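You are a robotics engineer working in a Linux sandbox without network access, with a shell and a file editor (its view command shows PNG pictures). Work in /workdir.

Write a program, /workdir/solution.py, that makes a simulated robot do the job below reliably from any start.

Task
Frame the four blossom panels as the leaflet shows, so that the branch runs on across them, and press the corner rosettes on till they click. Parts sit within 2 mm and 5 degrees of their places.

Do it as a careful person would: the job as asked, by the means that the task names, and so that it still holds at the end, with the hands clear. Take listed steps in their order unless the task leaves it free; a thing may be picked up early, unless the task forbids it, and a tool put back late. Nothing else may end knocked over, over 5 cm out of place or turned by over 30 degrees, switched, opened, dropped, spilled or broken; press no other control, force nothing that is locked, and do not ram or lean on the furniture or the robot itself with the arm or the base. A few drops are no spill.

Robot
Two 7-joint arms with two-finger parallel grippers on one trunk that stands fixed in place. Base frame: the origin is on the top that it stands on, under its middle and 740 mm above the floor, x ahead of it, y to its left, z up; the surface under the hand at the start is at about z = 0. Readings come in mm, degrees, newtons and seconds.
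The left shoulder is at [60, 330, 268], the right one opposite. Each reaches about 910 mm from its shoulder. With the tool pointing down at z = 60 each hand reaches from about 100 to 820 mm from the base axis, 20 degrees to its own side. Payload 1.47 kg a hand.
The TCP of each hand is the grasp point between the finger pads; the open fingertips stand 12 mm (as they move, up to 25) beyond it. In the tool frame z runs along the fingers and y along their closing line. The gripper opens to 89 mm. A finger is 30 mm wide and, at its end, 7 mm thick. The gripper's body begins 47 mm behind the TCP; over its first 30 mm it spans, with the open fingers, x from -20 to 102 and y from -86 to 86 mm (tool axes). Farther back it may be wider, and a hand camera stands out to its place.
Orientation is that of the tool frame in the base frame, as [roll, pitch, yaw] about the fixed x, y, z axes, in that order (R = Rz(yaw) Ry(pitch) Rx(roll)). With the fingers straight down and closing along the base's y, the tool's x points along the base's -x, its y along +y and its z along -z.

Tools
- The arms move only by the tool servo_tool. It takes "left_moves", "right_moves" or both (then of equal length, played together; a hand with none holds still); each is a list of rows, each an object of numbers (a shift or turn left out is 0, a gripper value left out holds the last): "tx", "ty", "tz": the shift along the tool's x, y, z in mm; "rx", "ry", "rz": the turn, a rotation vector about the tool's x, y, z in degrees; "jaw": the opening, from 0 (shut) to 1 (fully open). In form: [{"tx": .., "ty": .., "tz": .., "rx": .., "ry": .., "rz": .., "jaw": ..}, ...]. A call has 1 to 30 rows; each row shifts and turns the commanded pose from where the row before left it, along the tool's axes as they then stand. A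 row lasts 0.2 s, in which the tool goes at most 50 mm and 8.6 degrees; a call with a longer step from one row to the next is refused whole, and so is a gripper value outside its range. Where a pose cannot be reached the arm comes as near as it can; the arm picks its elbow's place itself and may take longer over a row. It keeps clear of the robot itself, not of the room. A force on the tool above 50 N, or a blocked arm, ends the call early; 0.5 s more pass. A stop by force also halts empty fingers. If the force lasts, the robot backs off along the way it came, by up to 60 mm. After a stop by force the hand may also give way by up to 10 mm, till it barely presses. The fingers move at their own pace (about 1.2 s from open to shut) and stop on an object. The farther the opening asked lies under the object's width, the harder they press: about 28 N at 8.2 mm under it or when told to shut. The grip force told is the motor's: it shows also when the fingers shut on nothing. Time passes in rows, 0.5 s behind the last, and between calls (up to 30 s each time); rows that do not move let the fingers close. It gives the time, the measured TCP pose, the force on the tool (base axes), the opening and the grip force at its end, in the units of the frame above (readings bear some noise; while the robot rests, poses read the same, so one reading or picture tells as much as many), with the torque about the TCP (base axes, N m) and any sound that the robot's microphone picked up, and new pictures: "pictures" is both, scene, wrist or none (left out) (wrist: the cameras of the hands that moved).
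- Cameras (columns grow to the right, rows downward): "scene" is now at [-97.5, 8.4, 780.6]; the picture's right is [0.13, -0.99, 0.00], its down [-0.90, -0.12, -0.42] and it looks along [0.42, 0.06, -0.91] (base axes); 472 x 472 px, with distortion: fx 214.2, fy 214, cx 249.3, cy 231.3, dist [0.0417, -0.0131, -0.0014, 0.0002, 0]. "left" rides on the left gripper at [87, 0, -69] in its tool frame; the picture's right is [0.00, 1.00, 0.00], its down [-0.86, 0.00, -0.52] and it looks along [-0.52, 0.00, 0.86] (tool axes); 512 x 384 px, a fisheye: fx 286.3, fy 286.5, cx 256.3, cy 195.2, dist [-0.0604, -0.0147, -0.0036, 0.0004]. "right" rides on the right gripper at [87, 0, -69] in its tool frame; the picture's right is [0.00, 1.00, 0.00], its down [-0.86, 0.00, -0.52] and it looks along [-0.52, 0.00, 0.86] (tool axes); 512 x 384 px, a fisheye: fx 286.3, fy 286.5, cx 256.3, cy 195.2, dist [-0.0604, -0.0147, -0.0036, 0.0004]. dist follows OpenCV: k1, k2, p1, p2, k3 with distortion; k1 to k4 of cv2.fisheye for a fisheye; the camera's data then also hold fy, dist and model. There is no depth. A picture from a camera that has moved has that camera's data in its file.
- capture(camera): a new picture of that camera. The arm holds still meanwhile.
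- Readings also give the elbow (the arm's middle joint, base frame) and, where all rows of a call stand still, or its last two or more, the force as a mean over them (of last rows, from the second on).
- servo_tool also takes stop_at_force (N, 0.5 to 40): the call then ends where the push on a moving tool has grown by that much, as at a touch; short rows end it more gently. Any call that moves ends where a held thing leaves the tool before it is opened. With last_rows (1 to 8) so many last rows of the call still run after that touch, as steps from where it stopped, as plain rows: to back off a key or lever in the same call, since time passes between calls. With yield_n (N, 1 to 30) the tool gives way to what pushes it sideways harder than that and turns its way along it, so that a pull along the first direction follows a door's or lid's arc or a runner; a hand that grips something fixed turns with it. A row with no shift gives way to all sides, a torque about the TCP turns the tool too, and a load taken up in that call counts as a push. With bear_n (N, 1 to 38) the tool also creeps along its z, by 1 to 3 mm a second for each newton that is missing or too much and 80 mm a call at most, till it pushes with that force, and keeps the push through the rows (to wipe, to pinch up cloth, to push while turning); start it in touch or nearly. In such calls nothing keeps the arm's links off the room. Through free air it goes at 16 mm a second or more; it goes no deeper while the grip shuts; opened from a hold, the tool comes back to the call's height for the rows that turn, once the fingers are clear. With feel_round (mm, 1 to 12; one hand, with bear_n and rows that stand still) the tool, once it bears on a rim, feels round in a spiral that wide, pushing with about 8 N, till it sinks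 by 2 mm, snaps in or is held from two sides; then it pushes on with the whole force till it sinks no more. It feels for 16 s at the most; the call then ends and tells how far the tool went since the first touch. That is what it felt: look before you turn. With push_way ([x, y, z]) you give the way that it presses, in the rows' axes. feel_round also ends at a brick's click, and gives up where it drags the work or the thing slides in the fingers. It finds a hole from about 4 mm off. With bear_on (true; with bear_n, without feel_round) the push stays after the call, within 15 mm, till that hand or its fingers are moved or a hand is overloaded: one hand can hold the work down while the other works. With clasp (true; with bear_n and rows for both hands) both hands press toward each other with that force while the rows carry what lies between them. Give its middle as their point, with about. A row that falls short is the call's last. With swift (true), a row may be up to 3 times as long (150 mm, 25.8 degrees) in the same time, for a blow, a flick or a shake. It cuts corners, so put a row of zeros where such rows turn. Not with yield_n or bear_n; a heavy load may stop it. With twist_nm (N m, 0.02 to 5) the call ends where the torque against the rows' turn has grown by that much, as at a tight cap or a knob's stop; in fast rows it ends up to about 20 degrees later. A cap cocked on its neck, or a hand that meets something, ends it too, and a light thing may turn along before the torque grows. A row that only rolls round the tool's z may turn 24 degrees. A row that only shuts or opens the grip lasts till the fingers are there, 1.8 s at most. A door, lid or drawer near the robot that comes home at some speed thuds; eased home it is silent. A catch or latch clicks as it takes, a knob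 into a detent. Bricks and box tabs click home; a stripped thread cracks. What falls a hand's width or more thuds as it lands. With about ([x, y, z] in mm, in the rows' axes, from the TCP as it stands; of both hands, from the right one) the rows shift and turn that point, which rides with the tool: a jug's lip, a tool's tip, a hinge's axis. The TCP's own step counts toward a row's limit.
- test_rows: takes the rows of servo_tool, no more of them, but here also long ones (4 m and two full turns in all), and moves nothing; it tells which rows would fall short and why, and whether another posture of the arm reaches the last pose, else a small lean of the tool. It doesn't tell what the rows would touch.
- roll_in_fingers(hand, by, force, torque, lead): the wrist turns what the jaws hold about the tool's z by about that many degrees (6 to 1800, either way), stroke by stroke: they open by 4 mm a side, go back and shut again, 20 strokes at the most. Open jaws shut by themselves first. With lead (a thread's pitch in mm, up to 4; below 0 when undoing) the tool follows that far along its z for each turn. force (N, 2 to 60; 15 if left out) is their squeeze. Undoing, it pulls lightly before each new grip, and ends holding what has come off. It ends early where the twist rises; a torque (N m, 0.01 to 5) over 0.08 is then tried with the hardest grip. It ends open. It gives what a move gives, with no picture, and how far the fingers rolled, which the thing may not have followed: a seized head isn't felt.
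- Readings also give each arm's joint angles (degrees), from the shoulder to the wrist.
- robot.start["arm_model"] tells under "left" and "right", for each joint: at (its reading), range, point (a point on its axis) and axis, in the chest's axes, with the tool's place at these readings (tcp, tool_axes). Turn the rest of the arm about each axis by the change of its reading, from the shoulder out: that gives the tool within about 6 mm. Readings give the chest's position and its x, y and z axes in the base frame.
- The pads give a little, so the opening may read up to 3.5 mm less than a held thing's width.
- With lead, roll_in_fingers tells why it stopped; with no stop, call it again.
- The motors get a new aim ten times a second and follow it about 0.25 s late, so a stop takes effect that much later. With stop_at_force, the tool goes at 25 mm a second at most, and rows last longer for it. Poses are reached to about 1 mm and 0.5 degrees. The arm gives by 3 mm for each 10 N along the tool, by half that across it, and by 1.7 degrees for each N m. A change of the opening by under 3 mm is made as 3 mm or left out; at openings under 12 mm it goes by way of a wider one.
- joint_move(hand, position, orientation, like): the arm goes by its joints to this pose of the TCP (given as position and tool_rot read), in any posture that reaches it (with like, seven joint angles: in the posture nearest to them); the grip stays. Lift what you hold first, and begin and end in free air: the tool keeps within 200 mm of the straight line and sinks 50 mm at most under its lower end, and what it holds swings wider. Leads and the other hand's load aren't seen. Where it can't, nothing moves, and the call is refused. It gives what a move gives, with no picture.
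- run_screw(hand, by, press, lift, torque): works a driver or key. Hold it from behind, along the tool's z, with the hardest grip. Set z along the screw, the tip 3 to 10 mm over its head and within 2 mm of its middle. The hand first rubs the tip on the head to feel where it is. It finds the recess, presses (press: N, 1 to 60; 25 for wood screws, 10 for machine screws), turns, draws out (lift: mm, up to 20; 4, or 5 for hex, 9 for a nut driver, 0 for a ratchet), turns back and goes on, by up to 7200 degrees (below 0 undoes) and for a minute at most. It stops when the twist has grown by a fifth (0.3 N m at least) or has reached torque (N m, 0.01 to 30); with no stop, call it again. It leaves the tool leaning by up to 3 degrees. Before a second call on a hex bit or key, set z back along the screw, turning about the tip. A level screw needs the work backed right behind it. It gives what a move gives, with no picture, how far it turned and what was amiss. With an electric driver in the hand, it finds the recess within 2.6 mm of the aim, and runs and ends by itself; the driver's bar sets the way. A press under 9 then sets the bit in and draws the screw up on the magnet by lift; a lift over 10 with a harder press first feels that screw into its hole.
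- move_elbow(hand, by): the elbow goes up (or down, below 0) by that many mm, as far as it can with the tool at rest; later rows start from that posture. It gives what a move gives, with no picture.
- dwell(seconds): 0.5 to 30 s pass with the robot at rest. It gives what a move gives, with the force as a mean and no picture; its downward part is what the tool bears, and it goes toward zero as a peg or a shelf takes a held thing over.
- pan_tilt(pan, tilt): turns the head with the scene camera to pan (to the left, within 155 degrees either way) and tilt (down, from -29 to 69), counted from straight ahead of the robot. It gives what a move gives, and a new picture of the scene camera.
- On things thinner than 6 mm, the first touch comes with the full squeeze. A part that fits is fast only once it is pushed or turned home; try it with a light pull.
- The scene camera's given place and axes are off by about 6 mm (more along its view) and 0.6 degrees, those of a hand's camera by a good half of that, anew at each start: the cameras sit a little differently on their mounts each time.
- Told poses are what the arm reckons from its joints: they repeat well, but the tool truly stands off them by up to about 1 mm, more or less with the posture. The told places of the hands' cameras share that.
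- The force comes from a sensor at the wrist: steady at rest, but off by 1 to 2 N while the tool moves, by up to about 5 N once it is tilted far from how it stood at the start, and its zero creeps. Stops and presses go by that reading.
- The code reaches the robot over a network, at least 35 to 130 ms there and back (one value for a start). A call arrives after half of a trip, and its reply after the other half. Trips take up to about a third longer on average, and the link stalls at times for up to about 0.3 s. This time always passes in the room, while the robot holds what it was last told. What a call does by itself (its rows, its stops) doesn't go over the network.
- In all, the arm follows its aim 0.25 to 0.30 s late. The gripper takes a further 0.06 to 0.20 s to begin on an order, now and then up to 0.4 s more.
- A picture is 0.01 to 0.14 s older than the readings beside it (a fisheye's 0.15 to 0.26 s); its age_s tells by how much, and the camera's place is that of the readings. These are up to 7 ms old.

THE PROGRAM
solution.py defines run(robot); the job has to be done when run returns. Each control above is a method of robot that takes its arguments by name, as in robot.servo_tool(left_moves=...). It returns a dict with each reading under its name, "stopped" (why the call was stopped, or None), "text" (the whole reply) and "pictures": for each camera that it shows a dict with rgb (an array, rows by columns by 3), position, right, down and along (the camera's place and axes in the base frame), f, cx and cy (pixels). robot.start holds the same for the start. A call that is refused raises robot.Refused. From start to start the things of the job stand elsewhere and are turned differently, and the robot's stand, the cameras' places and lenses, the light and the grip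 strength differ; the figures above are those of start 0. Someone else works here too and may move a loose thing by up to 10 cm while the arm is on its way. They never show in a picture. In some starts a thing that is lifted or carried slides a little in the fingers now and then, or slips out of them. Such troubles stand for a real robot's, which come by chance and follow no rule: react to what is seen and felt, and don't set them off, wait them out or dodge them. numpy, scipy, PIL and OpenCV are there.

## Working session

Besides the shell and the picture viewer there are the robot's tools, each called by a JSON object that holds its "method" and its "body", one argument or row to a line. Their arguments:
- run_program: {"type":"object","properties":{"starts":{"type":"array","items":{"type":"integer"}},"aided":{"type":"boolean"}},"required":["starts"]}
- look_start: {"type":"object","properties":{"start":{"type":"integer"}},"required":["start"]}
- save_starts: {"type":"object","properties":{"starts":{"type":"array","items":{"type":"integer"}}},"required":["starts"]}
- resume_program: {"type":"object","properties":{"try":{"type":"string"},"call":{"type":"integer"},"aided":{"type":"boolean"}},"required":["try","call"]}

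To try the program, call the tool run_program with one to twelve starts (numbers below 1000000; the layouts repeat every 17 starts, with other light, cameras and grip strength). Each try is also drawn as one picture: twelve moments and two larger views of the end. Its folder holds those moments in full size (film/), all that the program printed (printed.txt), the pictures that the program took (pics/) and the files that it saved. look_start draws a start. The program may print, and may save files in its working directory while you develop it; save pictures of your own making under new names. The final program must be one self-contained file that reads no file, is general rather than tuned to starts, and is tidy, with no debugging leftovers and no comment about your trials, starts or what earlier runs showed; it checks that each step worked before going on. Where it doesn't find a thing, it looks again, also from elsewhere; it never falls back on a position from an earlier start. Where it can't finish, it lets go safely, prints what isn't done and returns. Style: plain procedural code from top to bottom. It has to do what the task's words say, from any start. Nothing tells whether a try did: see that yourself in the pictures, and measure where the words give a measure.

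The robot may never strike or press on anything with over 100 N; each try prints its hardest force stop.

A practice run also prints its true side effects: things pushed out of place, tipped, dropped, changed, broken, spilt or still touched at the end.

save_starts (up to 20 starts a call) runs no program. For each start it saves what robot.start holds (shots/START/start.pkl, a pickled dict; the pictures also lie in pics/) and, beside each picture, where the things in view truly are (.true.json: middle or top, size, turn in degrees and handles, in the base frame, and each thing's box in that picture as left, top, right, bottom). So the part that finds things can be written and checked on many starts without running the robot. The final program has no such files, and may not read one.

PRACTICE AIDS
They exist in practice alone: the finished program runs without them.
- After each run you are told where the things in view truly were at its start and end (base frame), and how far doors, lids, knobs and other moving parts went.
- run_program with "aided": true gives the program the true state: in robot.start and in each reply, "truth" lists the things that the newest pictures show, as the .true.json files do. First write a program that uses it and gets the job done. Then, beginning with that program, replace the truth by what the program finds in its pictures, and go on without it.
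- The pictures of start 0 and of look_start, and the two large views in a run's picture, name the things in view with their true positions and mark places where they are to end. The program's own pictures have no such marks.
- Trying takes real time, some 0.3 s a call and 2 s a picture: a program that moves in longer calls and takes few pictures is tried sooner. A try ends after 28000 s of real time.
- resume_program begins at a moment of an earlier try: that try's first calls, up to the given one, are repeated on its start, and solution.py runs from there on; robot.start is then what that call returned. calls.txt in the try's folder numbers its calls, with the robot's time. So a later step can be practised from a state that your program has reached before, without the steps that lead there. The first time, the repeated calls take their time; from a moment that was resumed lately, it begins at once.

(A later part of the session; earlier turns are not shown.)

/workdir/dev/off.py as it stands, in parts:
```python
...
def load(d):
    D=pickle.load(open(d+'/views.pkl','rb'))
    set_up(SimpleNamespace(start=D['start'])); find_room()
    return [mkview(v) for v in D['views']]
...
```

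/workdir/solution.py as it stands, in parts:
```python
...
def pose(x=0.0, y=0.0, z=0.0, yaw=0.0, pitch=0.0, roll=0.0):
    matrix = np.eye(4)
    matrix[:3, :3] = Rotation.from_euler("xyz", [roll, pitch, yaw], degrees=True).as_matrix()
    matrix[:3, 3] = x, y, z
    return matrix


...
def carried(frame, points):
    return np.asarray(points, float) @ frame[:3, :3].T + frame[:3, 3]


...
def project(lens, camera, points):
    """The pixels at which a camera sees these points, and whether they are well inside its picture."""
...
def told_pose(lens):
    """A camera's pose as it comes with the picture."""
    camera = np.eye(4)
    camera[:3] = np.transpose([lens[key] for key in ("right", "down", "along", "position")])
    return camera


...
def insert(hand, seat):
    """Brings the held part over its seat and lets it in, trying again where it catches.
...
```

{"method": "run_program", "body": {
  "starts": [232,233,234,235,236,237,238,239,240,241,242,243]
}}

```text
start 232: the program ran to its end; ended at 837 s after 571 calls; force stops 0; side effects: none; picture: runs/060_start232/film.png
truly, at the start (base frame, mm): frame back board middle [330.0, -33.0, 20.0], turned -93.0 degrees; white blossom panel middle [472.0, -386.0, 9.0], turned -98.0 degrees; pink blossom panel middle [100.0, -189.0, 9.0], turned 105.0 degrees; red blossom panel middle [381.0, -273.0, 9.0], turned -83.0 degrees; blue blossom panel middle [195.0, -329.0, 9.0], turned -66.0 degrees; long gilt moulding middle [340.0, 150.0, 10.0], turned 0.0 degrees; short gilt moulding middle [343.0, 260.0, 10.0], turned 0.0 degrees; long gilt moulding middle [341.0, 205.0, 10.0], turned 5.0 degrees; short gilt moulding middle [139.0, 351.0, 10.0], turned 87.0 degrees; corner rosette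 middle [393.0, -490.0, 8.0], turned 53.0 degrees; corner rosette middle [306.0, -396.0, 8.0], turned 119.0 degrees; corner rosette middle [625.0, -423.0, 8.0], turned -172.0 degrees; corner rosette middle [530.0, -289.0, 8.0], turned -41.0 degrees; leaflet middle [610.0, -34.0, 133.0], turned -88.0 degrees
truly, at the end (base frame, mm): frame back board middle [332.0, -35.0, 20.0], turned -93.0 degrees; white blossom panel middle [336.0, 58.0, 18.0], turned -93.0 degrees; pink blossom panel middle [333.0, -4.0, 18.0], turned -93.0 degrees; red blossom panel middle [331.0, -66.0, 18.0], turned -93.0 degrees; blue blossom panel middle [325.0, -128.0, 18.0], turned -93.0 degrees; long gilt moulding middle [244.0, -31.0, 22.0], turned 87.0 degrees; short gilt moulding middle [325.0, -168.0, 22.0], turned -3.0 degrees; long gilt moulding middle [420.0, -39.0, 22.0], turned 87.0 degrees; short gilt moulding middle [338.0, 99.0, 22.0], turned 177.0 degrees; corner rosette middle [426.0, 95.0, 40.0], turned 131.0 degrees; corner rosette middle [250.0, 103.0, 40.0], turned 178.0 degrees; corner rosette middle [238.0, -165.0, 40.0], turned 179.0 degrees; corner rosette middle [413.0, -173.0, 40.0], turned 42.0 degrees

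start 233: the program ran to its end; ended at 803 s after 585 calls; force stops 0; side effects: none; picture: runs/060_start233/film.png
truly, at the start (base frame, mm): frame back board middle [266.0, 99.0, 20.0], turned 32.0 degrees; white blossom panel middle [597.0, -146.0, 9.0], turned 119.0 degrees; pink blossom panel middle [333.0, -168.0, 9.0], turned -139.0 degrees; red blossom panel middle [541.0, -361.0, 9.0], turned 13.0 degrees; blue blossom panel middle [284.0, -416.0, 9.0], turned 108.0 degrees; long gilt moulding middle [391.0, 296.0, 10.0], turned 3.0 degrees; short gilt moulding middle [357.0, 429.0, 10.0], turned -3.0 degrees; long gilt moulding middle [395.0, 365.0, 10.0], turned 5.0 degrees; short gilt moulding middle [394.0, 571.0, 10.0], turned -108.0 degrees; corner rosette middle [532.0, -32.0, 8.0], turned 167.0 degrees; corner rosette middle [174.0, -169.0, 8.0], turned 6.0 degrees; corner rosette middle [365.0, -322.0, 8.0], turned -50.0 degrees; corner rosette middle [287.0, -289.0, 8.0], turned -18.0 degrees; leaflet middle [661.0, 148.0, 133.0], turned -90.0 degrees
truly, at the end (base frame, mm): frame back board middle [266.0, 99.0, 20.0], turned 32.0 degrees; white blossom panel middle [345.0, 149.0, 18.0], turned -148.0 degrees; pink blossom panel middle [293.0, 116.0, 18.0], turned -148.0 degrees; red blossom panel middle [241.0, 83.0, 18.0], turned -148.0 degrees; blue blossom panel middle [186.0, 53.0, 18.0], turned -148.0 degrees; long gilt moulding middle [313.0, 24.0, 22.0], turned 32.0 degrees; short gilt moulding middle [380.0, 170.0, 22.0], turned -58.0 degrees; long gilt moulding middle [220.0, 174.0, 22.0], turned 32.0 degrees; short gilt moulding middle [153.0, 28.0, 22.0], turned 122.0 degrees; corner rosette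 middle [199.0, -46.0, 40.0], turned -103.0 degrees; corner rosette middle [427.0, 95.0, 40.0], turned 33.0 degrees; corner rosette middle [106.0, 103.0, 40.0], turned 33.0 degrees; corner rosette middle [334.0, 245.0, 40.0], turned 32.0 degrees
Trouble: no panel found that a hand can take

start 234: the program ran to its end; ended at 905 s after 613 calls; force stops 0; side effects: none; picture: runs/060_start234/film.png
truly, at the start (base frame, mm): frame back board middle [367.0, 66.0, 20.0], turned 79.0 degrees; white blossom panel middle [348.0, -322.0, 9.0], turned -151.0 degrees; pink blossom panel middle [150.0, 36.0, 9.0], turned -156.0 degrees; red blossom panel middle [414.0, -192.0, 9.0], turned 96.0 degrees; blue blossom panel middle [184.0, -204.0, 9.0], turned -73.0 degrees; long gilt moulding middle [280.0, 470.0, 10.0], turned -168.0 degrees; short gilt moulding middle [330.0, 316.0, 10.0], turned 0.0 degrees; long gilt moulding middle [319.0, 269.0, 10.0], turned 3.0 degrees; short gilt moulding middle [265.0, 389.0, 10.0], turned -176.0 degrees; corner rosette middle [244.0, -365.0, 8.0], turned -44.0 degrees; corner rosette middle [528.0, -373.0, 8.0], turned 68.0 degrees; corner rosette middle [153.0, -76.0, 8.0], turned -15.0 degrees; corner rosette middle [332.0, -497.0, 8.0], turned 125.0 degrees; leaflet middle [607.0, 7.0, 133.0], turned -90.0 degrees
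truly, at the end (base frame, mm): frame back board middle [366.0, 65.0, 20.0], turned 79.0 degrees; white blossom panel middle [384.0, 157.0, 18.0], turned -101.0 degrees; pink blossom panel middle [372.0, 95.0, 18.0], turned -101.0 degrees; red blossom panel middle [360.0, 35.0, 18.0], turned -101.0 degrees; blue blossom panel middle [346.0, -25.0, 18.0], turned -101.0 degrees; long gilt moulding middle [453.0, 49.0, 22.0], turned 79.0 degrees; short gilt moulding middle [341.0, -67.0, 22.0], turned -11.0 degrees; long gilt moulding middle [279.0, 83.0, 22.0], turned -101.0 degrees; short gilt moulding middle [391.0, 197.0, 22.0], turned 169.0 degrees; corner rosette middle [305.0, 214.0, 40.0], turned 122.0 degrees; corner rosette middle [478.0, 180.0, 40.0], turned 125.0 degrees; corner rosette middle [254.0, -49.0, 40.0], turned -11.0 degrees; corner rosette middle [427.0, -83.0, 40.0], turned 169.0 degrees
Trouble: stopped in row 9 (right hand): the held thing left the tool; the commanded pose is now the measured one

start 235: the program ran to its end; ended at 1084 s after 706 calls; force stops 0; side effects: none; picture: runs/060_start235/film.png
truly, at the start (base frame, mm): frame back board middle [357.0, 242.0, 20.0], turned 116.0 degrees; white blossom panel middle [211.0, -124.0, 9.0], turned -158.0 degrees; pink blossom panel middle [245.0, 39.0, 9.0], turned -139.0 degrees; red blossom panel middle [377.0, -127.0, 9.0], turned 31.0 degrees; blue blossom panel middle [76.0, 140.0, 9.0], turned -23.0 degrees; long gilt moulding middle [578.0, 284.0, 10.0], turned -50.0 degrees; short gilt moulding middle [761.0, 499.0, 10.0], turned -73.0 degrees; long gilt moulding middle [558.0, 400.0, 10.0], turned 142.0 degrees; short gilt moulding middle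 [700.0, 376.0, 10.0], turned -57.0 degrees; corner rosette middle [302.0, -291.0, 8.0], turned 56.0 degrees; corner rosette middle [45.0, -125.0, 8.0], turned 105.0 degrees; corner rosette middle [76.0, -53.0, 8.0], turned -77.0 degrees; corner rosette middle [137.0, -2.0, 8.0], turned 173.0 degrees; leaflet middle [650.0, -13.0, 133.0], turned -135.0 degrees
truly, at the end (base frame, mm): frame back board middle [356.0, 242.0, 20.0], turned 116.0 degrees; white blossom panel middle [315.0, 326.0, 18.0], turned -64.0 degrees; pink blossom panel middle [343.0, 270.0, 18.0], turned -64.0 degrees; red blossom panel middle [371.0, 214.0, 18.0], turned -64.0 degrees; blue blossom panel middle [394.0, 158.0, 18.0], turned -64.0 degrees; long gilt moulding middle [436.0, 280.0, 22.0], turned -64.0 degrees; short gilt moulding middle [297.0, 363.0, 22.0], turned -154.0 degrees; long gilt moulding middle [277.0, 203.0, 22.0], turned 116.0 degrees; short gilt moulding middle [415.0, 121.0, 22.0], turned 26.0 degrees; corner rosette middle [335.0, 83.0, 40.0], turned 25.0 degrees; corner rosette middle [376.0, 401.0, 40.0], turned -153.0 degrees; corner rosette middle [218.0, 324.0, 40.0], turned -148.0 degrees; corner rosette middle [494.0, 160.0, 40.0], turned -110.0 degrees
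Trouble: the panel has slipped out of the fingers
Trouble: stopped in row 4 (left hand): the held thing left the tool; the commanded pose is now the measured one
Trouble: stopped in row 5 (left hand): the held thing left the tool; the commanded pose is now the measured one

start 236: the program ran to its end; ended at 797 s after 594 calls; force stops 0; side effects: none; picture: runs/060_start236/film.png
truly, at the start (base frame, mm): frame back board middle [341.0, -5.0, 20.0], turned 95.0 degrees; white blossom panel middle [531.0, -380.0, 9.0], turned -176.0 degrees; pink blossom panel middle [391.0, -473.0, 9.0], turned 73.0 degrees; red blossom panel middle [502.0, -66.0, 9.0], turned 9.0 degrees; blue blossom panel middle [353.0, -299.0, 9.0], turned -63.0 degrees; long gilt moulding middle [351.0, 207.0, 10.0], turned 3.0 degrees; short gilt moulding middle [397.0, 327.0, 10.0], turned 0.0 degrees; long gilt moulding middle [400.0, 274.0, 10.0], turned 0.0 degrees; short gilt moulding middle [366.0, 390.0, 10.0], turned 178.0 degrees; corner rosette middle [232.0, -442.0, 8.0], turned 106.0 degrees; corner rosette middle [129.0, -18.0, 8.0], turned 51.0 degrees; corner rosette middle [529.0, -233.0, 8.0], turned -69.0 degrees; corner rosette middle [478.0, -194.0, 8.0], turned -89.0 degrees; leaflet middle [667.0, 84.0, 133.0], turned -91.0 degrees
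truly, at the end (base frame, mm): frame back board middle [341.0, -5.0, 20.0], turned 95.0 degrees; white blossom panel middle [333.0, 88.0, 18.0], turned -85.0 degrees; pink blossom panel middle [339.0, 27.0, 18.0], turned -85.0 degrees; red blossom panel middle [344.0, -36.0, 18.0], turned -85.0 degrees; blue blossom panel middle [346.0, -97.0, 18.0], turned -85.0 degrees; long gilt moulding middle [253.0, -12.0, 22.0], turned -85.0 degrees; short gilt moulding middle [329.0, 129.0, 22.0], turned 5.0 degrees; long gilt moulding middle [429.0, 3.0, 22.0], turned -85.0 degrees; short gilt moulding middle [353.0, -138.0, 22.0], turned -175.0 degrees; corner rosette middle [440.0, -131.0, 40.0], turned -174.0 degrees; corner rosette middle [417.0, 136.0, 40.0], turned 95.0 degrees; corner rosette middle [265.0, -146.0, 40.0], turned -40.0 degrees; corner rosette middle [242.0, 121.0, 40.0], turned -40.0 degrees
Trouble: the rosette is not where it was

start 237: the program ran to its end; ended at 849 s after 596 calls; force stops 0; side effects: none; picture: runs/060_start237/film.png
truly, at the start (base frame, mm): frame back board middle [276.0, 19.0, 20.0], turned -12.0 degrees; white blossom panel middle [482.0, -297.0, 9.0], turned 94.0 degrees; pink blossom panel middle [210.0, -188.0, 9.0], turned -89.0 degrees; red blossom panel middle [616.0, -153.0, 9.0], turned 79.0 degrees; blue blossom panel middle [248.0, -408.0, 9.0], turned -166.0 degrees; long gilt moulding middle [397.0, 197.0, 10.0], turned 174.0 degrees; short gilt moulding middle [423.0, 337.0, 10.0], turned 3.0 degrees; long gilt moulding middle [399.0, 262.0, 10.0], turned 2.0 degrees; short gilt moulding middle [379.0, 442.0, 10.0], turned -148.0 degrees; corner rosette middle [405.0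, -507.0, 8.0], turned -136.0 degrees; corner rosette middle [370.0, -277.0, 8.0], turned 0.0 degrees; corner rosette middle [380.0, -422.0, 8.0], turned -114.0 degrees; corner rosette middle [555.0, -413.0, 8.0], turned 9.0 degrees; leaflet middle [664.0, 113.0, 133.0], turned -91.0 degrees
truly, at the end (base frame, mm): frame back board middle [276.0, 19.0, 20.0], turned -12.0 degrees; white blossom panel middle [186.0, 39.0, 18.0], turned -12.0 degrees; pink blossom panel middle [246.0, 26.0, 18.0], turned -12.0 degrees; red blossom panel middle [307.0, 13.0, 18.0], turned -12.0 degrees; blue blossom panel middle [367.0, -3.0, 18.0], turned -12.0 degrees; long gilt moulding middle [258.0, -67.0, 22.0], turned 168.0 degrees; short gilt moulding middle [407.0, -10.0, 22.0], turned -102.0 degrees; long gilt moulding middle [296.0, 105.0, 22.0], turned -12.0 degrees; short gilt moulding middle [145.0, 47.0, 22.0], turned 78.0 degrees; corner rosette middle [164.0, 133.0, 40.0], turned -56.0 degrees; corner rosette middle [389.0, -95.0, 40.0], turned 33.0 degrees; corner rosette middle [426.0, 77.0, 40.0], turned -56.0 degrees; corner rosette middle [127.0, -39.0, 40.0], turned 33.0 degrees

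start 238: the program ran to its end; ended at 937 s after 638 calls; force stops 0; side effects: none; picture: runs/060_start238/film.png
truly, at the start (base frame, mm): frame back board middle [266.0, 78.0, 20.0], turned -93.0 degrees; white blossom panel middle [507.0, -244.0, 9.0], turned -65.0 degrees; pink blossom panel middle [294.0, -148.0, 9.0], turned -101.0 degrees; red blossom panel middle [458.0, 55.0, 9.0], turned -4.0 degrees; blue blossom panel middle [487.0, -407.0, 9.0], turned 150.0 degrees; long gilt moulding middle [302.0, 278.0, 10.0], turned -3.0 degrees; short gilt moulding middle [351.0, 408.0, 10.0], turned 180.0 degrees; long gilt moulding middle [274.0, 360.0, 10.0], turned -3.0 degrees; short gilt moulding middle [339.0, 559.0, 10.0], turned 98.0 degrees; corner rosette middle [270.0, -314.0, 8.0], turned 31.0 degrees; corner rosette middle [63.0, -172.0, 8.0], turned -54.0 degrees; corner rosette middle [159.0, -206.0, 8.0], turned -160.0 degrees; corner rosette middle [331.0, -226.0, 8.0], turned 110.0 degrees; leaflet middle [665.0, 125.0, 133.0], turned -89.0 degrees
truly, at the end (base frame, mm): frame back board middle [265.0, 77.0, 20.0], turned -93.0 degrees; white blossom panel middle [270.0, 170.0, 18.0], turned -93.0 degrees; pink blossom panel middle [266.0, 107.0, 18.0], turned -93.0 degrees; red blossom panel middle [264.0, 46.0, 18.0], turned -93.0 degrees; blue blossom panel middle [257.0, -16.0, 18.0], turned -93.0 degrees; long gilt moulding middle [353.0, 72.0, 22.0], turned -93.0 degrees; short gilt moulding middle [258.0, -57.0, 22.0], turned 177.0 degrees; long gilt moulding middle [177.0, 81.0, 22.0], turned -93.0 degrees; short gilt moulding middle [272.0, 211.0, 22.0], turned -3.0 degrees; corner rosette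 middle [346.0, -61.0, 40.0], turned 42.0 degrees; corner rosette middle [360.0, 206.0, 40.0], turned 89.0 degrees; corner rosette middle [170.0, -53.0, 40.0], turned 42.0 degrees; corner rosette middle [184.0, 215.0, 40.0], turned 88.0 degrees
Trouble: stopped in row 5 (left hand): the held thing left the tool; the commanded pose is now the measured one

start 239: the program ran to its end; ended at 1243 s after 804 calls; force stops 0; side effects: none; picture: runs/060_start239/film.png
truly, at the start (base frame, mm): frame back board middle [330.0, 150.0, 20.0], turned -90.0 degrees; white blossom panel middle [441.0, -141.0, 9.0], turned 83.0 degrees; pink blossom panel middle [237.0, -82.0, 9.0], turned -61.0 degrees; red blossom panel middle [435.0, -52.0, 9.0], turned 84.0 degrees; blue blossom panel middle [254.0, -214.0, 9.0], turned -94.0 degrees; long gilt moulding middle [302.0, 346.0, 10.0], turned 7.0 degrees; short gilt moulding middle [373.0, 597.0, 10.0], turned -12.0 degrees; long gilt moulding middle [247.0, 443.0, 10.0], turned -13.0 degrees; short gilt moulding middle [308.0, 531.0, 10.0], turned 2.0 degrees; corner rosette middle [572.0, -201.0, 8.0], turned 155.0 degrees; corner rosette middle [124.0, 34.0, 8.0], turned -116.0 degrees; corner rosette middle [219.0, -339.0, 8.0], turned 140.0 degrees; corner rosette middle [358.0, -278.0, 8.0], turned 89.0 degrees; leaflet middle [618.0, 207.0, 133.0], turned -91.0 degrees
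truly, at the end (base frame, mm): frame back board middle [330.0, 148.0, 20.0], turned -90.0 degrees; white blossom panel middle [330.0, 240.0, 18.0], turned -90.0 degrees; pink blossom panel middle [330.0, 178.0, 18.0], turned -90.0 degrees; red blossom panel middle [331.0, 117.0, 18.0], turned -90.0 degrees; blue blossom panel middle [328.0, 55.0, 18.0], turned -90.0 degrees; long gilt moulding middle [418.0, 148.0, 22.0], turned 90.0 degrees; short gilt moulding middle [330.0, 282.0, 22.0], turned 0.0 degrees; long gilt moulding middle [241.0, 147.0, 22.0], turned -90.0 degrees; short gilt moulding middle [330.0, 14.0, 22.0], turned 0.0 degrees; corner rosette middle [242.0, 14.0, 40.0], turned 179.0 degrees; corner rosette middle [241.0, 282.0, 40.0], turned -178.0 degrees; corner rosette middle [417.0, 282.0, 40.0], turned 0.0 degrees; corner rosette middle [418.0, 14.0, 40.0], turned 91.0 degrees
Trouble: the long does not sit in the fingers as it should
Trouble: stopped in row 5 (left hand): the held thing left the tool; the commanded pose is now the measured one
Trouble: the rosette is not on its peg

start 240: the program ran to its end; ended at 843 s after 609 calls; force stops 0; side effects: none; picture: runs/060_start240/film.png
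truly, at the start (base frame, mm): frame back board middle [341.0, 110.0, 20.0], turned 26.0 degrees; white blossom panel middle [394.0, -420.0, 9.0], turned -143.0 degrees; pink blossom panel middle [253.0, -101.0, 9.0], turned -87.0 degrees; red blossom panel middle [559.0, -193.0, 9.0], turned 75.0 degrees; blue blossom panel middle [349.0, -191.0, 9.0], turned -100.0 degrees; long gilt moulding middle [338.0, 309.0, 10.0], turned 2.0 degrees; short gilt moulding middle [380.0, 416.0, 10.0], turned 0.0 degrees; long gilt moulding middle [409.0, 369.0, 10.0], turned -1.0 degrees; short gilt moulding middle [409.0, 509.0, 10.0], turned -179.0 degrees; corner rosette middle [224.0, -221.0, 8.0], turned 158.0 degrees; corner rosette middle [360.0, -281.0, 8.0], turned -87.0 degrees; corner rosette middle [139.0, -256.0, 8.0], turned 124.0 degrees; corner rosette middle [526.0, -298.0, 8.0], turned 87.0 degrees; leaflet middle [659.0, 88.0, 133.0], turned -92.0 degrees
truly, at the end (base frame, mm): frame back board middle [341.0, 109.0, 20.0], turned 26.0 degrees; white blossom panel middle [425.0, 150.0, 18.0], turned -154.0 degrees; pink blossom panel middle [370.0, 123.0, 18.0], turned -154.0 degrees; red blossom panel middle [314.0, 95.0, 18.0], turned -154.0 degrees; blue blossom panel middle [257.0, 71.0, 18.0], turned -154.0 degrees; long gilt moulding middle [381.0, 30.0, 22.0], turned 26.0 degrees; short gilt moulding middle [462.0, 168.0, 22.0], turned -64.0 degrees; long gilt moulding middle [303.0, 188.0, 22.0], turned 26.0 degrees; short gilt moulding middle [221.0, 51.0, 22.0], turned 116.0 degrees; corner rosette middle [260.0, -29.0, 40.0], turned -154.0 degrees; corner rosette middle [182.0, 129.0, 40.0], turned -20.0 degrees; corner rosette middle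 [423.0, 247.0, 40.0], turned 115.0 degrees; corner rosette middle [500.0, 89.0, 40.0], turned 116.0 degrees
Trouble: the fingers met something above the panel

start 241: the program ran to its end; ended at 1119 s after 750 calls; force stops 0; side effects: none; picture: runs/060_start241/film.png
truly, at the start (base frame, mm): frame back board middle [331.0, -13.0, 20.0], turned -14.0 degrees; white blossom panel middle [477.0, -487.0, 9.0], turned -111.0 degrees; pink blossom panel middle [250.0, -224.0, 9.0], turned -62.0 degrees; red blossom panel middle [425.0, -218.0, 9.0], turned 87.0 degrees; blue blossom panel middle [526.0, -329.0, 9.0], turned 129.0 degrees; long gilt moulding middle [341.0, 179.0, 10.0], turned -3.0 degrees; short gilt moulding middle [385.0, 464.0, 10.0], turned -17.0 degrees; long gilt moulding middle [297.0, 254.0, 10.0], turned 8.0 degrees; short gilt moulding middle [394.0, 349.0, 10.0], turned 8.0 degrees; corner rosette middle [282.0, -312.0, 8.0], turned -149.0 degrees; corner rosette middle [408.0, -291.0, 8.0], turned 89.0 degrees; corner rosette middle [600.0, -229.0, 8.0], turned -73.0 degrees; corner rosette middle [349.0, -346.0, 8.0], turned -58.0 degrees; leaflet middle [663.0, 58.0, 133.0], turned -90.0 degrees
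truly, at the end (base frame, mm): frame back board middle [330.0, -14.0, 20.0], turned -13.0 degrees; white blossom panel middle [240.0, 8.0, 18.0], turned -13.0 degrees; pink blossom panel middle [300.0, -7.0, 18.0], turned -13.0 degrees; red blossom panel middle [360.0, -20.0, 18.0], turned -13.0 degrees; blue blossom panel middle [421.0, -37.0, 18.0], turned -13.0 degrees; long gilt moulding middle [311.0, -100.0, 22.0], turned -13.0 degrees; short gilt moulding middle [461.0, -43.0, 22.0], turned -103.0 degrees; long gilt moulding middle [351.0, 73.0, 22.0], turned -13.0 degrees; short gilt moulding middle [199.0, 17.0, 22.0], turned -103.0 degrees; corner rosette middle [180.0, -69.0, 40.0], turned -147.0 degrees; corner rosette middle [481.0, 42.0, 40.0], turned 122.0 degrees; corner rosette middle [220.0, 102.0, 40.0], turned -12.0 degrees; corner rosette middle [441.0, -129.0, 40.0], turned -58.0 degrees
Trouble: stopped in row 8 (left hand): the held thing left the tool; the commanded pose is now the measured one
Trouble: the fingers met something above the long

start 242: the program ran to its end; ended at 782 s after 571 calls; force stops 0; side effects: none; picture: runs/060_start242/film.png
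truly, at the start (base frame, mm): frame back board middle [284.0, -49.0, 20.0], turned -1.0 degrees; white blossom panel middle [650.0, -335.0, 9.0], turned -147.0 degrees; pink blossom panel middle [169.0, -242.0, 9.0], turned -176.0 degrees; red blossom panel middle [286.0, -576.0, 9.0], turned -104.0 degrees; blue blossom panel middle [92.0, -539.0, 9.0], turned 147.0 degrees; long gilt moulding middle [401.0, 115.0, 10.0], turned 1.0 degrees; short gilt moulding middle [404.0, 258.0, 10.0], turned 4.0 degrees; long gilt moulding middle [379.0, 164.0, 10.0], turned -2.0 degrees; short gilt moulding middle [348.0, 380.0, 10.0], turned -3.0 degrees; corner rosette middle [348.0, -206.0, 8.0], turned -88.0 degrees; corner rosette middle [337.0, -466.0, 8.0], turned -90.0 degrees; corner rosette middle [135.0, -412.0, 8.0], turned 130.0 degrees; corner rosette middle [351.0, -291.0, 8.0], turned 53.0 degrees; leaflet middle [667.0, -20.0, 133.0], turned -92.0 degrees
truly, at the end (base frame, mm): frame back board middle [284.0, -50.0, 20.0], turned -1.0 degrees; white blossom panel middle [378.0, -51.0, 18.0], turned 179.0 degrees; pink blossom panel middle [315.0, -51.0, 18.0], turned 179.0 degrees; red blossom panel middle [253.0, -50.0, 18.0], turned 179.0 degrees; blue blossom panel middle [191.0, -46.0, 18.0], turned 179.0 degrees; long gilt moulding middle [286.0, 38.0, 22.0], turned -1.0 degrees; short gilt moulding middle [419.0, -52.0, 22.0], turned -91.0 degrees; long gilt moulding middle [283.0, -139.0, 22.0], turned -1.0 degrees; short gilt moulding middle [150.0, -48.0, 22.0], turned -91.0 degrees; corner rosette middle [420.0, 36.0, 40.0], turned -46.0 degrees; corner rosette middle [149.0, -136.0, 40.0], turned 0.0 degrees; corner rosette middle [417.0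, -140.0, 40.0], turned -180.0 degrees; corner rosette middle [152.0, 40.0, 40.0], turned 134.0 degrees

start 243: the program ran to its end; ended at 853 s after 620 calls; force stops 0; side effects: none; picture: runs/060_start243/film.png
truly, at the start (base frame, mm): frame back board middle [365.0, 200.0, 20.0], turned -175.0 degrees; white blossom panel middle [615.0, -208.0, 9.0], turned 96.0 degrees; pink blossom panel middle [285.0, -39.0, 9.0], turned -160.0 degrees; red blossom panel middle [534.0, -98.0, 9.0], turned 94.0 degrees; blue blossom panel middle [487.0, -381.0, 9.0], turned 95.0 degrees; long gilt moulding middle [406.0, 528.0, 10.0], turned -6.0 degrees; short gilt moulding middle [366.0, 425.0, 10.0], turned -2.0 degrees; long gilt moulding middle [356.0, 360.0, 10.0], turned -2.0 degrees; short gilt moulding middle [397.0, 469.0, 10.0], turned 0.0 degrees; corner rosette middle [203.0, -300.0, 8.0], turned 91.0 degrees; corner rosette middle [340.0, -227.0, 8.0], turned 11.0 degrees; corner rosette middle [207.0, -119.0, 8.0], turned 35.0 degrees; corner rosette middle [229.0, -186.0, 8.0], turned 45.0 degrees; leaflet middle [666.0, 169.0, 133.0], turned -90.0 degrees
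truly, at the end (base frame, mm): frame back board middle [365.0, 200.0, 20.0], turned -174.0 degrees; white blossom panel middle [457.0, 209.0, 18.0], turned -174.0 degrees; pink blossom panel middle [395.0, 203.0, 18.0], turned -174.0 degrees; red blossom panel middle [334.0, 197.0, 18.0], turned -174.0 degrees; blue blossom panel middle [271.0, 194.0, 18.0], turned -174.0 degrees; long gilt moulding middle [356.0, 288.0, 22.0], turned 6.0 degrees; short gilt moulding middle [498.0, 213.0, 22.0], turned -84.0 degrees; long gilt moulding middle [373.0, 112.0, 22.0], turned 5.0 degrees; short gilt moulding middle [231.0, 187.0, 22.0], turned -85.0 degrees; corner rosette middle [506.0, 125.0, 40.0], turned 97.0 degrees; corner rosette middle [240.0, 100.0, 40.0], turned 7.0 degrees; corner rosette middle [489.0, 300.0, 40.0], turned 94.0 degrees; corner rosette middle [223.0, 275.0, 40.0], turned 6.0 degrees
Trouble: the panel is not where it was
```

View /workdir/runs/060_start233/film.png

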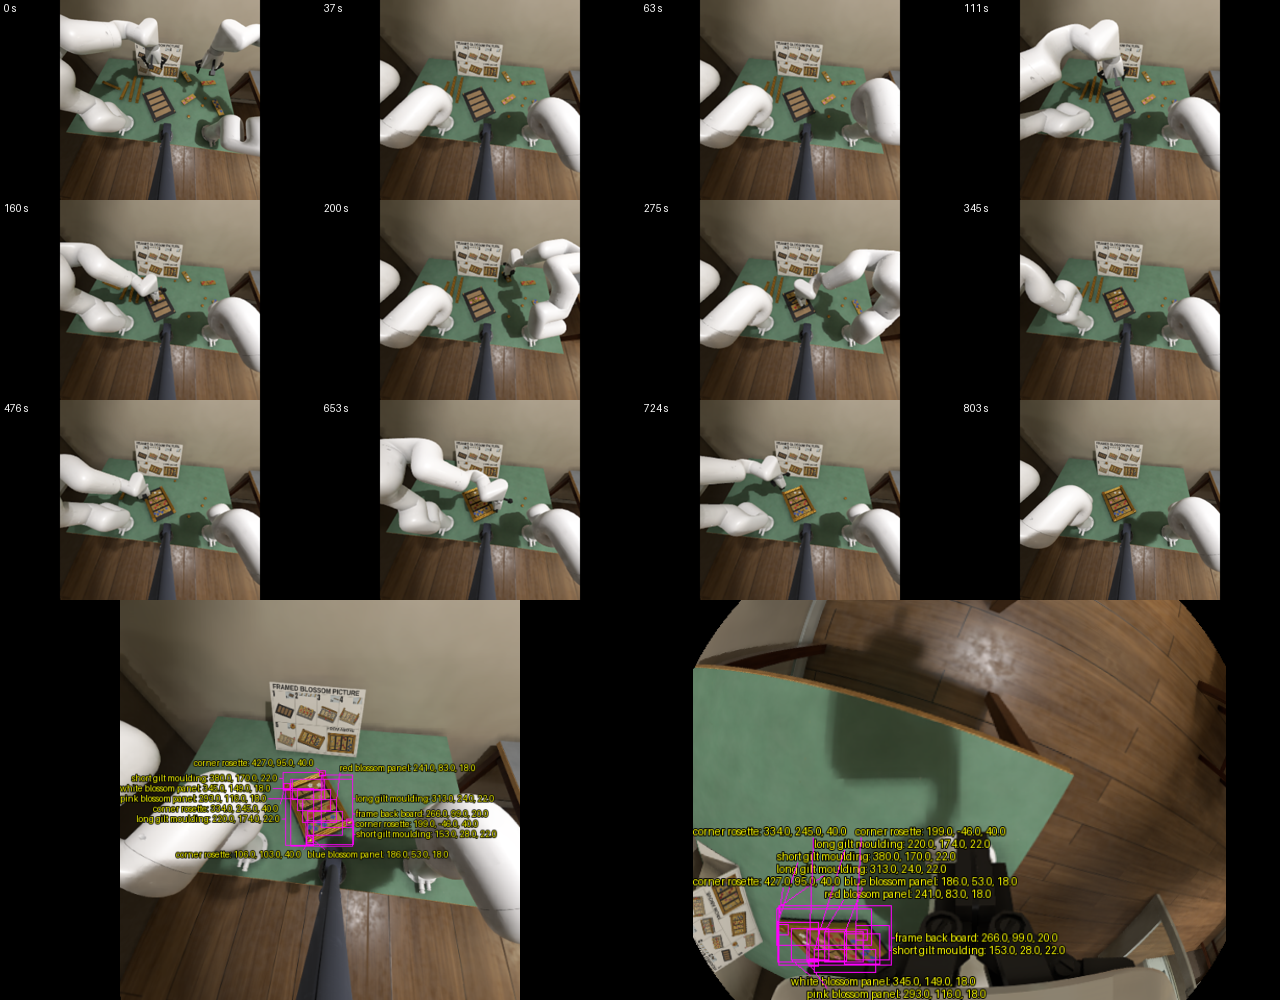

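```bash
cd /workdir; ls runs/060_start233 runs/060_start233/film; ls runs/060_start233/pics | wc -l; cat runs/060_start233/printed.txt; ls start0 start0/pics; ls . looks* 2>/dev/null
```

```text
runs/060_start233:
calls.txt
film
film.png
pics
printed.txt
solution.py

runs/060_start233/film:
00_0s.png
01_37s.png
02_63s.png
03_111s.png
04_160s.png
05_200s.png
06_275s.png
07_345s.png
08_476s.png
09_653s.png
10_724s.png
11_803s.png
232
Trouble: no panel found that a hand can take
start0:
pics

start0/pics:
000_left.json
000_left.png
000_right.json
000_right.png
000_scene.json
000_scene.png
.:
build.sh
dev
pics
runs
shots
solution.py
src
start0
```

```bash
cd /workdir; ls pics | head -30; cat runs/060_start233/calls.txt | tail -5; python3 - <<'E'
import json
print(json.dumps(json.load(open('/workdir/shots/0/pics/000_scene.true.json')) if __import__('os').path.exists('/workdir/shots/0/pics/000_scene.true.json') else __import__('os').listdir('/workdir/shots/0'))[:2500])
E
```

```text
581 793.6 s joint_move
582 793.7 s test_rows
583 800.4 s servo_tool
584 801.2 s servo_tool
585 803.1 s joint_move
{"time_s": 0.0, "things": [{"name": "frame back board", "centre": [266.0, 78.0, 20.0], "size": [292.0, 200.0, 40.0], "yaw": -93.0, "tilt": 0, "foot_top_z": [0.0, 40.0], "box": [200, 202, 283, 262]}, {"name": "white blossom panel", "centre": [507.0, -244.0, 9.0], "size": [46.0, 140.0, 19.0], "yaw": -65.0, "tilt": 0, "foot_top_z": [0.0, 19.0], "box": [313, 176, 337, 206]}, {"name": "pink blossom panel", "centre": [294.0, -148.0, 9.0], "size": [46.0, 140.0, 19.0], "yaw": -101.0, "tilt": 0, "foot_top_z": [0.0, 19.0], "box": [291, 215, 311, 250]}, {"name": "red blossom panel", "centre": [458.0, 55.0, 9.0], "size": [46.0, 141.0, 19.0], "yaw": -4.0, "tilt": 0, "foot_top_z": [0.0, 19.0], "box":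 [238, 184, 272, 201]}, {"name": "blue blossom panel", "centre": [487.0, -407.0, 9.0], "size": [46.0, 145.0, 19.0], "yaw": 150.0, "tilt": 0, "foot_top_z": [0.0, 19.0], "box": [347, 186, 384, 213]}, {"name": "long gilt moulding", "centre": [302.0, 278.0, 10.0], "size": [292.0, 24.0, 20.0], "yaw": -3.0, "tilt": 0, "foot_top_z": [0.0, 20.0], "box": [181, 187, 209, 251]}, {"name": "short gilt moulding", "centre": [351.0, 408.0, 10.0], "size": [200.0, 24.0, 20.0], "yaw": 180.0, "tilt": 0, "foot_top_z": [0.0, 20.0], "box": [156, 182, 178, 224]}, {"name": "long gilt moulding", "centre": [274.0, 360.0, 10.0], "size": [292.0, 24.0, 20.0], "yaw": -3.0, "tilt": 0, "foot_top_z": [0.0, 20.0], "box": [159, 190, 188, 254]}, {"name": "short gilt moulding", "centre": [339.0, 559.0, 10.0], "size": [200.0, 24.0, 20.0], "yaw": 98.0, "tilt": 0, "foot_top_z": [0.0, 20.0], "box": [104, 196, 156, 204]}, {"name": "corner rosette", "centre": [270.0, -314.0, 8.0], "size": [26.0, 26.0, 15.0], "yaw": 31.0, "tilt": 0, "foot_top_z": [0.0, 15.0], "box": [340, 240, 347, 247]}, {"name": "corner rosette", "centre": [63.0, -172.0, 8.0], "size": [26.0, 26.0, 15.0], "yaw": -54.0, "tilt": 0, "foot_top_z": [0.0, 15.0], "box": [301, 289, 309, 296]}, {"name": "corner rosette", "centre": [159.0, -206.0, 8.0], "size": [26.0, 26.0, 15.0], "yaw": -160.0, "tilt": 0, "foot_top_z": [0.0, 15.0], "box": [311, 264, 319, 271]}, {"name": "corner rosette", "centre": [331.0, -226.0, 8.0], "size": [26.0, 26.0, 15.0], "yaw": 110.0, "tilt": 0, "foot_top_z": [0.0, 15.0], "box": [317, 223, 324, 230]}, {"name": "leaflet", "centre": [665.0, 125.0, 133.0], "size": [420.0, 193.0, 265.0], "yaw": -89.0, "tilt": 0, "foot_top_z": [0.0, 265.0], "box": [193, 89, 304, 175]}]}
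```

View /workdir/start0/pics/000_scene.png

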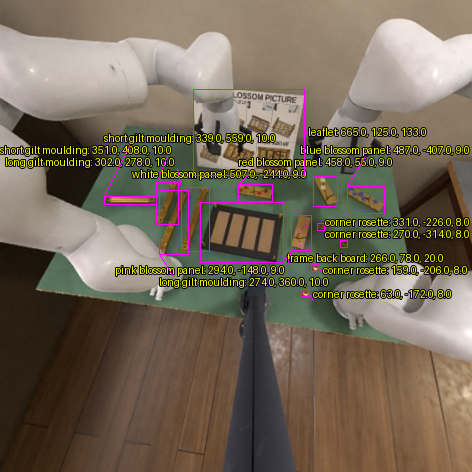

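```bash
cd /workdir; export PYTHONPATH=dev:$PYTHONPATH OMP_NUM_THREADS=1; ls runs/060_start236/pics | head -50 | tr '\n' ' '; cat runs/060_start236/pics/$(ls runs/060_start236/pics | grep json | sed -n 20p)
```

```text
000_left.json 000_left.png 000_right.json 000_right.png 000_scene.json 000_scene.png 012_left.json 012_left.png 015_left.json 015_left.png 019_left.json 019_left.png 023_left.json 023_left.png 028_left.json 028_left.png 039_right.json 039_right.png 042_right.json 042_right.png 048_right.json 048_right.png 051_right.json 051_right.png 056_right.json 056_right.png 065_right.json 065_right.png 068_right.json 068_right.png 072_right.json 072_right.png 085_left.json 085_left.png 089_left.json 089_left.png 092_left.json 092_left.png 109_right.json 109_right.png 117_right.json 117_right.png 122_right.json 122_right.png 124_right.json 124_right.png 127_right.json 127_right.png 131_right.json 131_right.png {"position": [491.0, 2.6, 154.3], "right": [0.9847, 0.1744, -0.0023], "down": [0.1505, -0.8427, 0.5169], "along": [0.0882, -0.5094, -0.856], "f": 286.3, "cx": 256.3, "cy": 195.2, "fy": 286.5, "dist": [-0.0604, -0.0147, -0.0036, 0.0004], "model": "fisheye", "age_s": 0.255}
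```

```bash
cd /workdir; export PYTHONPATH=dev:$PYTHONPATH OMP_NUM_THREADS=1; cat > /tmp/rect.py <<'E'
import sys,json,glob; sys.path.insert(0,'/workdir')
from solution import *
from PIL import Image
def lens(f):
    d=json.load(open(f)); d['rgb']=np.array(Image.open(f[:-4]+'png').convert('RGB')); return d
B=pose(341,-5,12,95)
x,y=np.meshgrid(np.arange(-170,170,.6),np.arange(125,-125,-.6))
P=carried(B,np.dstack([x,y,0*x]))
ims=[]
for n in ['065_right','068_right','072_right','085_left','089_left','092_left']:
    L=lens('/workdir/runs/060_start236/pics/%s.json'%n)
    px,seen=project(L,told_pose(L),P)
    im=cv2.remap(L['rgb'],px.astype(np.float32),None,cv2.INTER_CUBIC)
    ims.append((255*(im/255.)**0.7).astype(np.uint8))
Image.fromarray(np.vstack([np.hstack(ims[:3]),np.hstack(ims[3:])])).save('/tmp/board.png')
# the leaflet
best=[]
for f in glob.glob('/workdir/runs/060_start2*/pics/*_[lr]*.json'):
    d=json.load(open(f))
    if d['along'][0]>0.45 and d['position'][0]>330: best.append((f,d['position'],d['along']))
print(len(best)); print(best[:20])
E
python3 /tmp/rect.py; ls pics dev | head -80
```

```text
19
[('/workdir/runs/060_start240/pics/000_right.json', [350.1, -241.9, 369.7], [0.5149, 0.0008, -0.8573]), ('/workdir/runs/060_start238/pics/000_left.json', [345.2, 166.8, 366.4], [0.5177, 0.0004, -0.8556]), ('/workdir/runs/060_start238/pics/000_right.json', [340.1, -179.9, 380.0], [0.5185, -0.0002, -0.855]), ('/workdir/runs/060_start234/pics/137_left.json', [345.8, -200.9, 154.8], [0.5134, 0.0613, -0.856]), ('/workdir/runs/060_start234/pics/000_left.json', [377.0, 5.1, 329.6], [0.5187, 0.0007, -0.8549]), ('/workdir/runs/060_start234/pics/234_right.json', [360.0, -69.7, 208.7], [0.5047, -0.1306, -0.8534]), ('/workdir/runs/060_start234/pics/145_left.json', [345.6, -201.2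, 153.9], [0.5131, 0.0615, -0.8561]), ('/workdir/runs/060_start234/pics/000_right.json', [354.9, -339.1, 364.8], [0.5187, 0.0025, -0.855]), ('/workdir/runs/060_start236/pics/000_left.json', [395.2, 103.9, 324.0], [0.5158, -0.0001, -0.8567]), ('/workdir/runs/060_start241/pics/000_left.json', [359.2, 126.7, 310.8], [0.5174, -0.0007, -0.8558]), ('/workdir/runs/060_start239/pics/000_right.json', [363.2, -109.6, 340.3], [0.5174, -0.0002, -0.8557]), ('/workdir/runs/060_start237/pics/000_left.json', [371.5, 51.8, 319.1], [0.5164, -0.0001, -0.8563]), ('/workdir/runs/060_start232/pics/000_left.json', [377.1, -0.3, 382.9], [0.5183, -0.0017, -0.8552]), ('/workdir/runs/060_start232/pics/000_right.json', [351.6, -475.9, 307.6], [0.5188, -0.0013, -0.8549]), ('/workdir/runs/060_start243/pics/000_right.json', [344.4, -165.9, 312.1], [0.5183, -0.0005, -0.8552]), ('/workdir/runs/060_start233/pics/505_left.json', [446.8, -47.6, 150.2], [0.5092, 0.0818, -0.8568]), ('/workdir/runs/060_start233/pics/000_left.json', [355.0, 135.0, 329.1], [0.5171, -0.0017, -0.856]), ('/workdir/runs/060_start233/pics/491_left.json', [445.6, -22.7, 149.7], [0.5123, -0.0674, -0.8561]), ('/workdir/runs/060_start233/pics/498_left.json', [447.2, -47.7, 150.7], [0.5092, 0.0818, -0.8568])]
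dev:
a.png
all.sh
b.png
cal.py
cam.py
cases
chk.py
chk_more.py
col.py
dragtest.py
drop.py
ed.py
ev.py
flip.py
lc.py
lg.sh
lib0.py
loc.py
m2.py
mc.py
mcd.py
mkcases.py
mkres.py
mont.py
obs.pkl
off.py
pm.py
prev.py
res7793.py
rp.py
rp2.py
rt.py
scene0.png
scene1.png
sim.py
simw.py
survey.py
t.py
t1.py
t10.py
t11.py
t2.py
t20.py
t21.py
t22.py
t23.py
t3.py
t4.py
t5.py
t6.py
t7.py
t8.py
t9.py
tints.py
tints2.py
tip.py
truth.py
tumble.py
v.py
w.py
wedge.py

pics:
```

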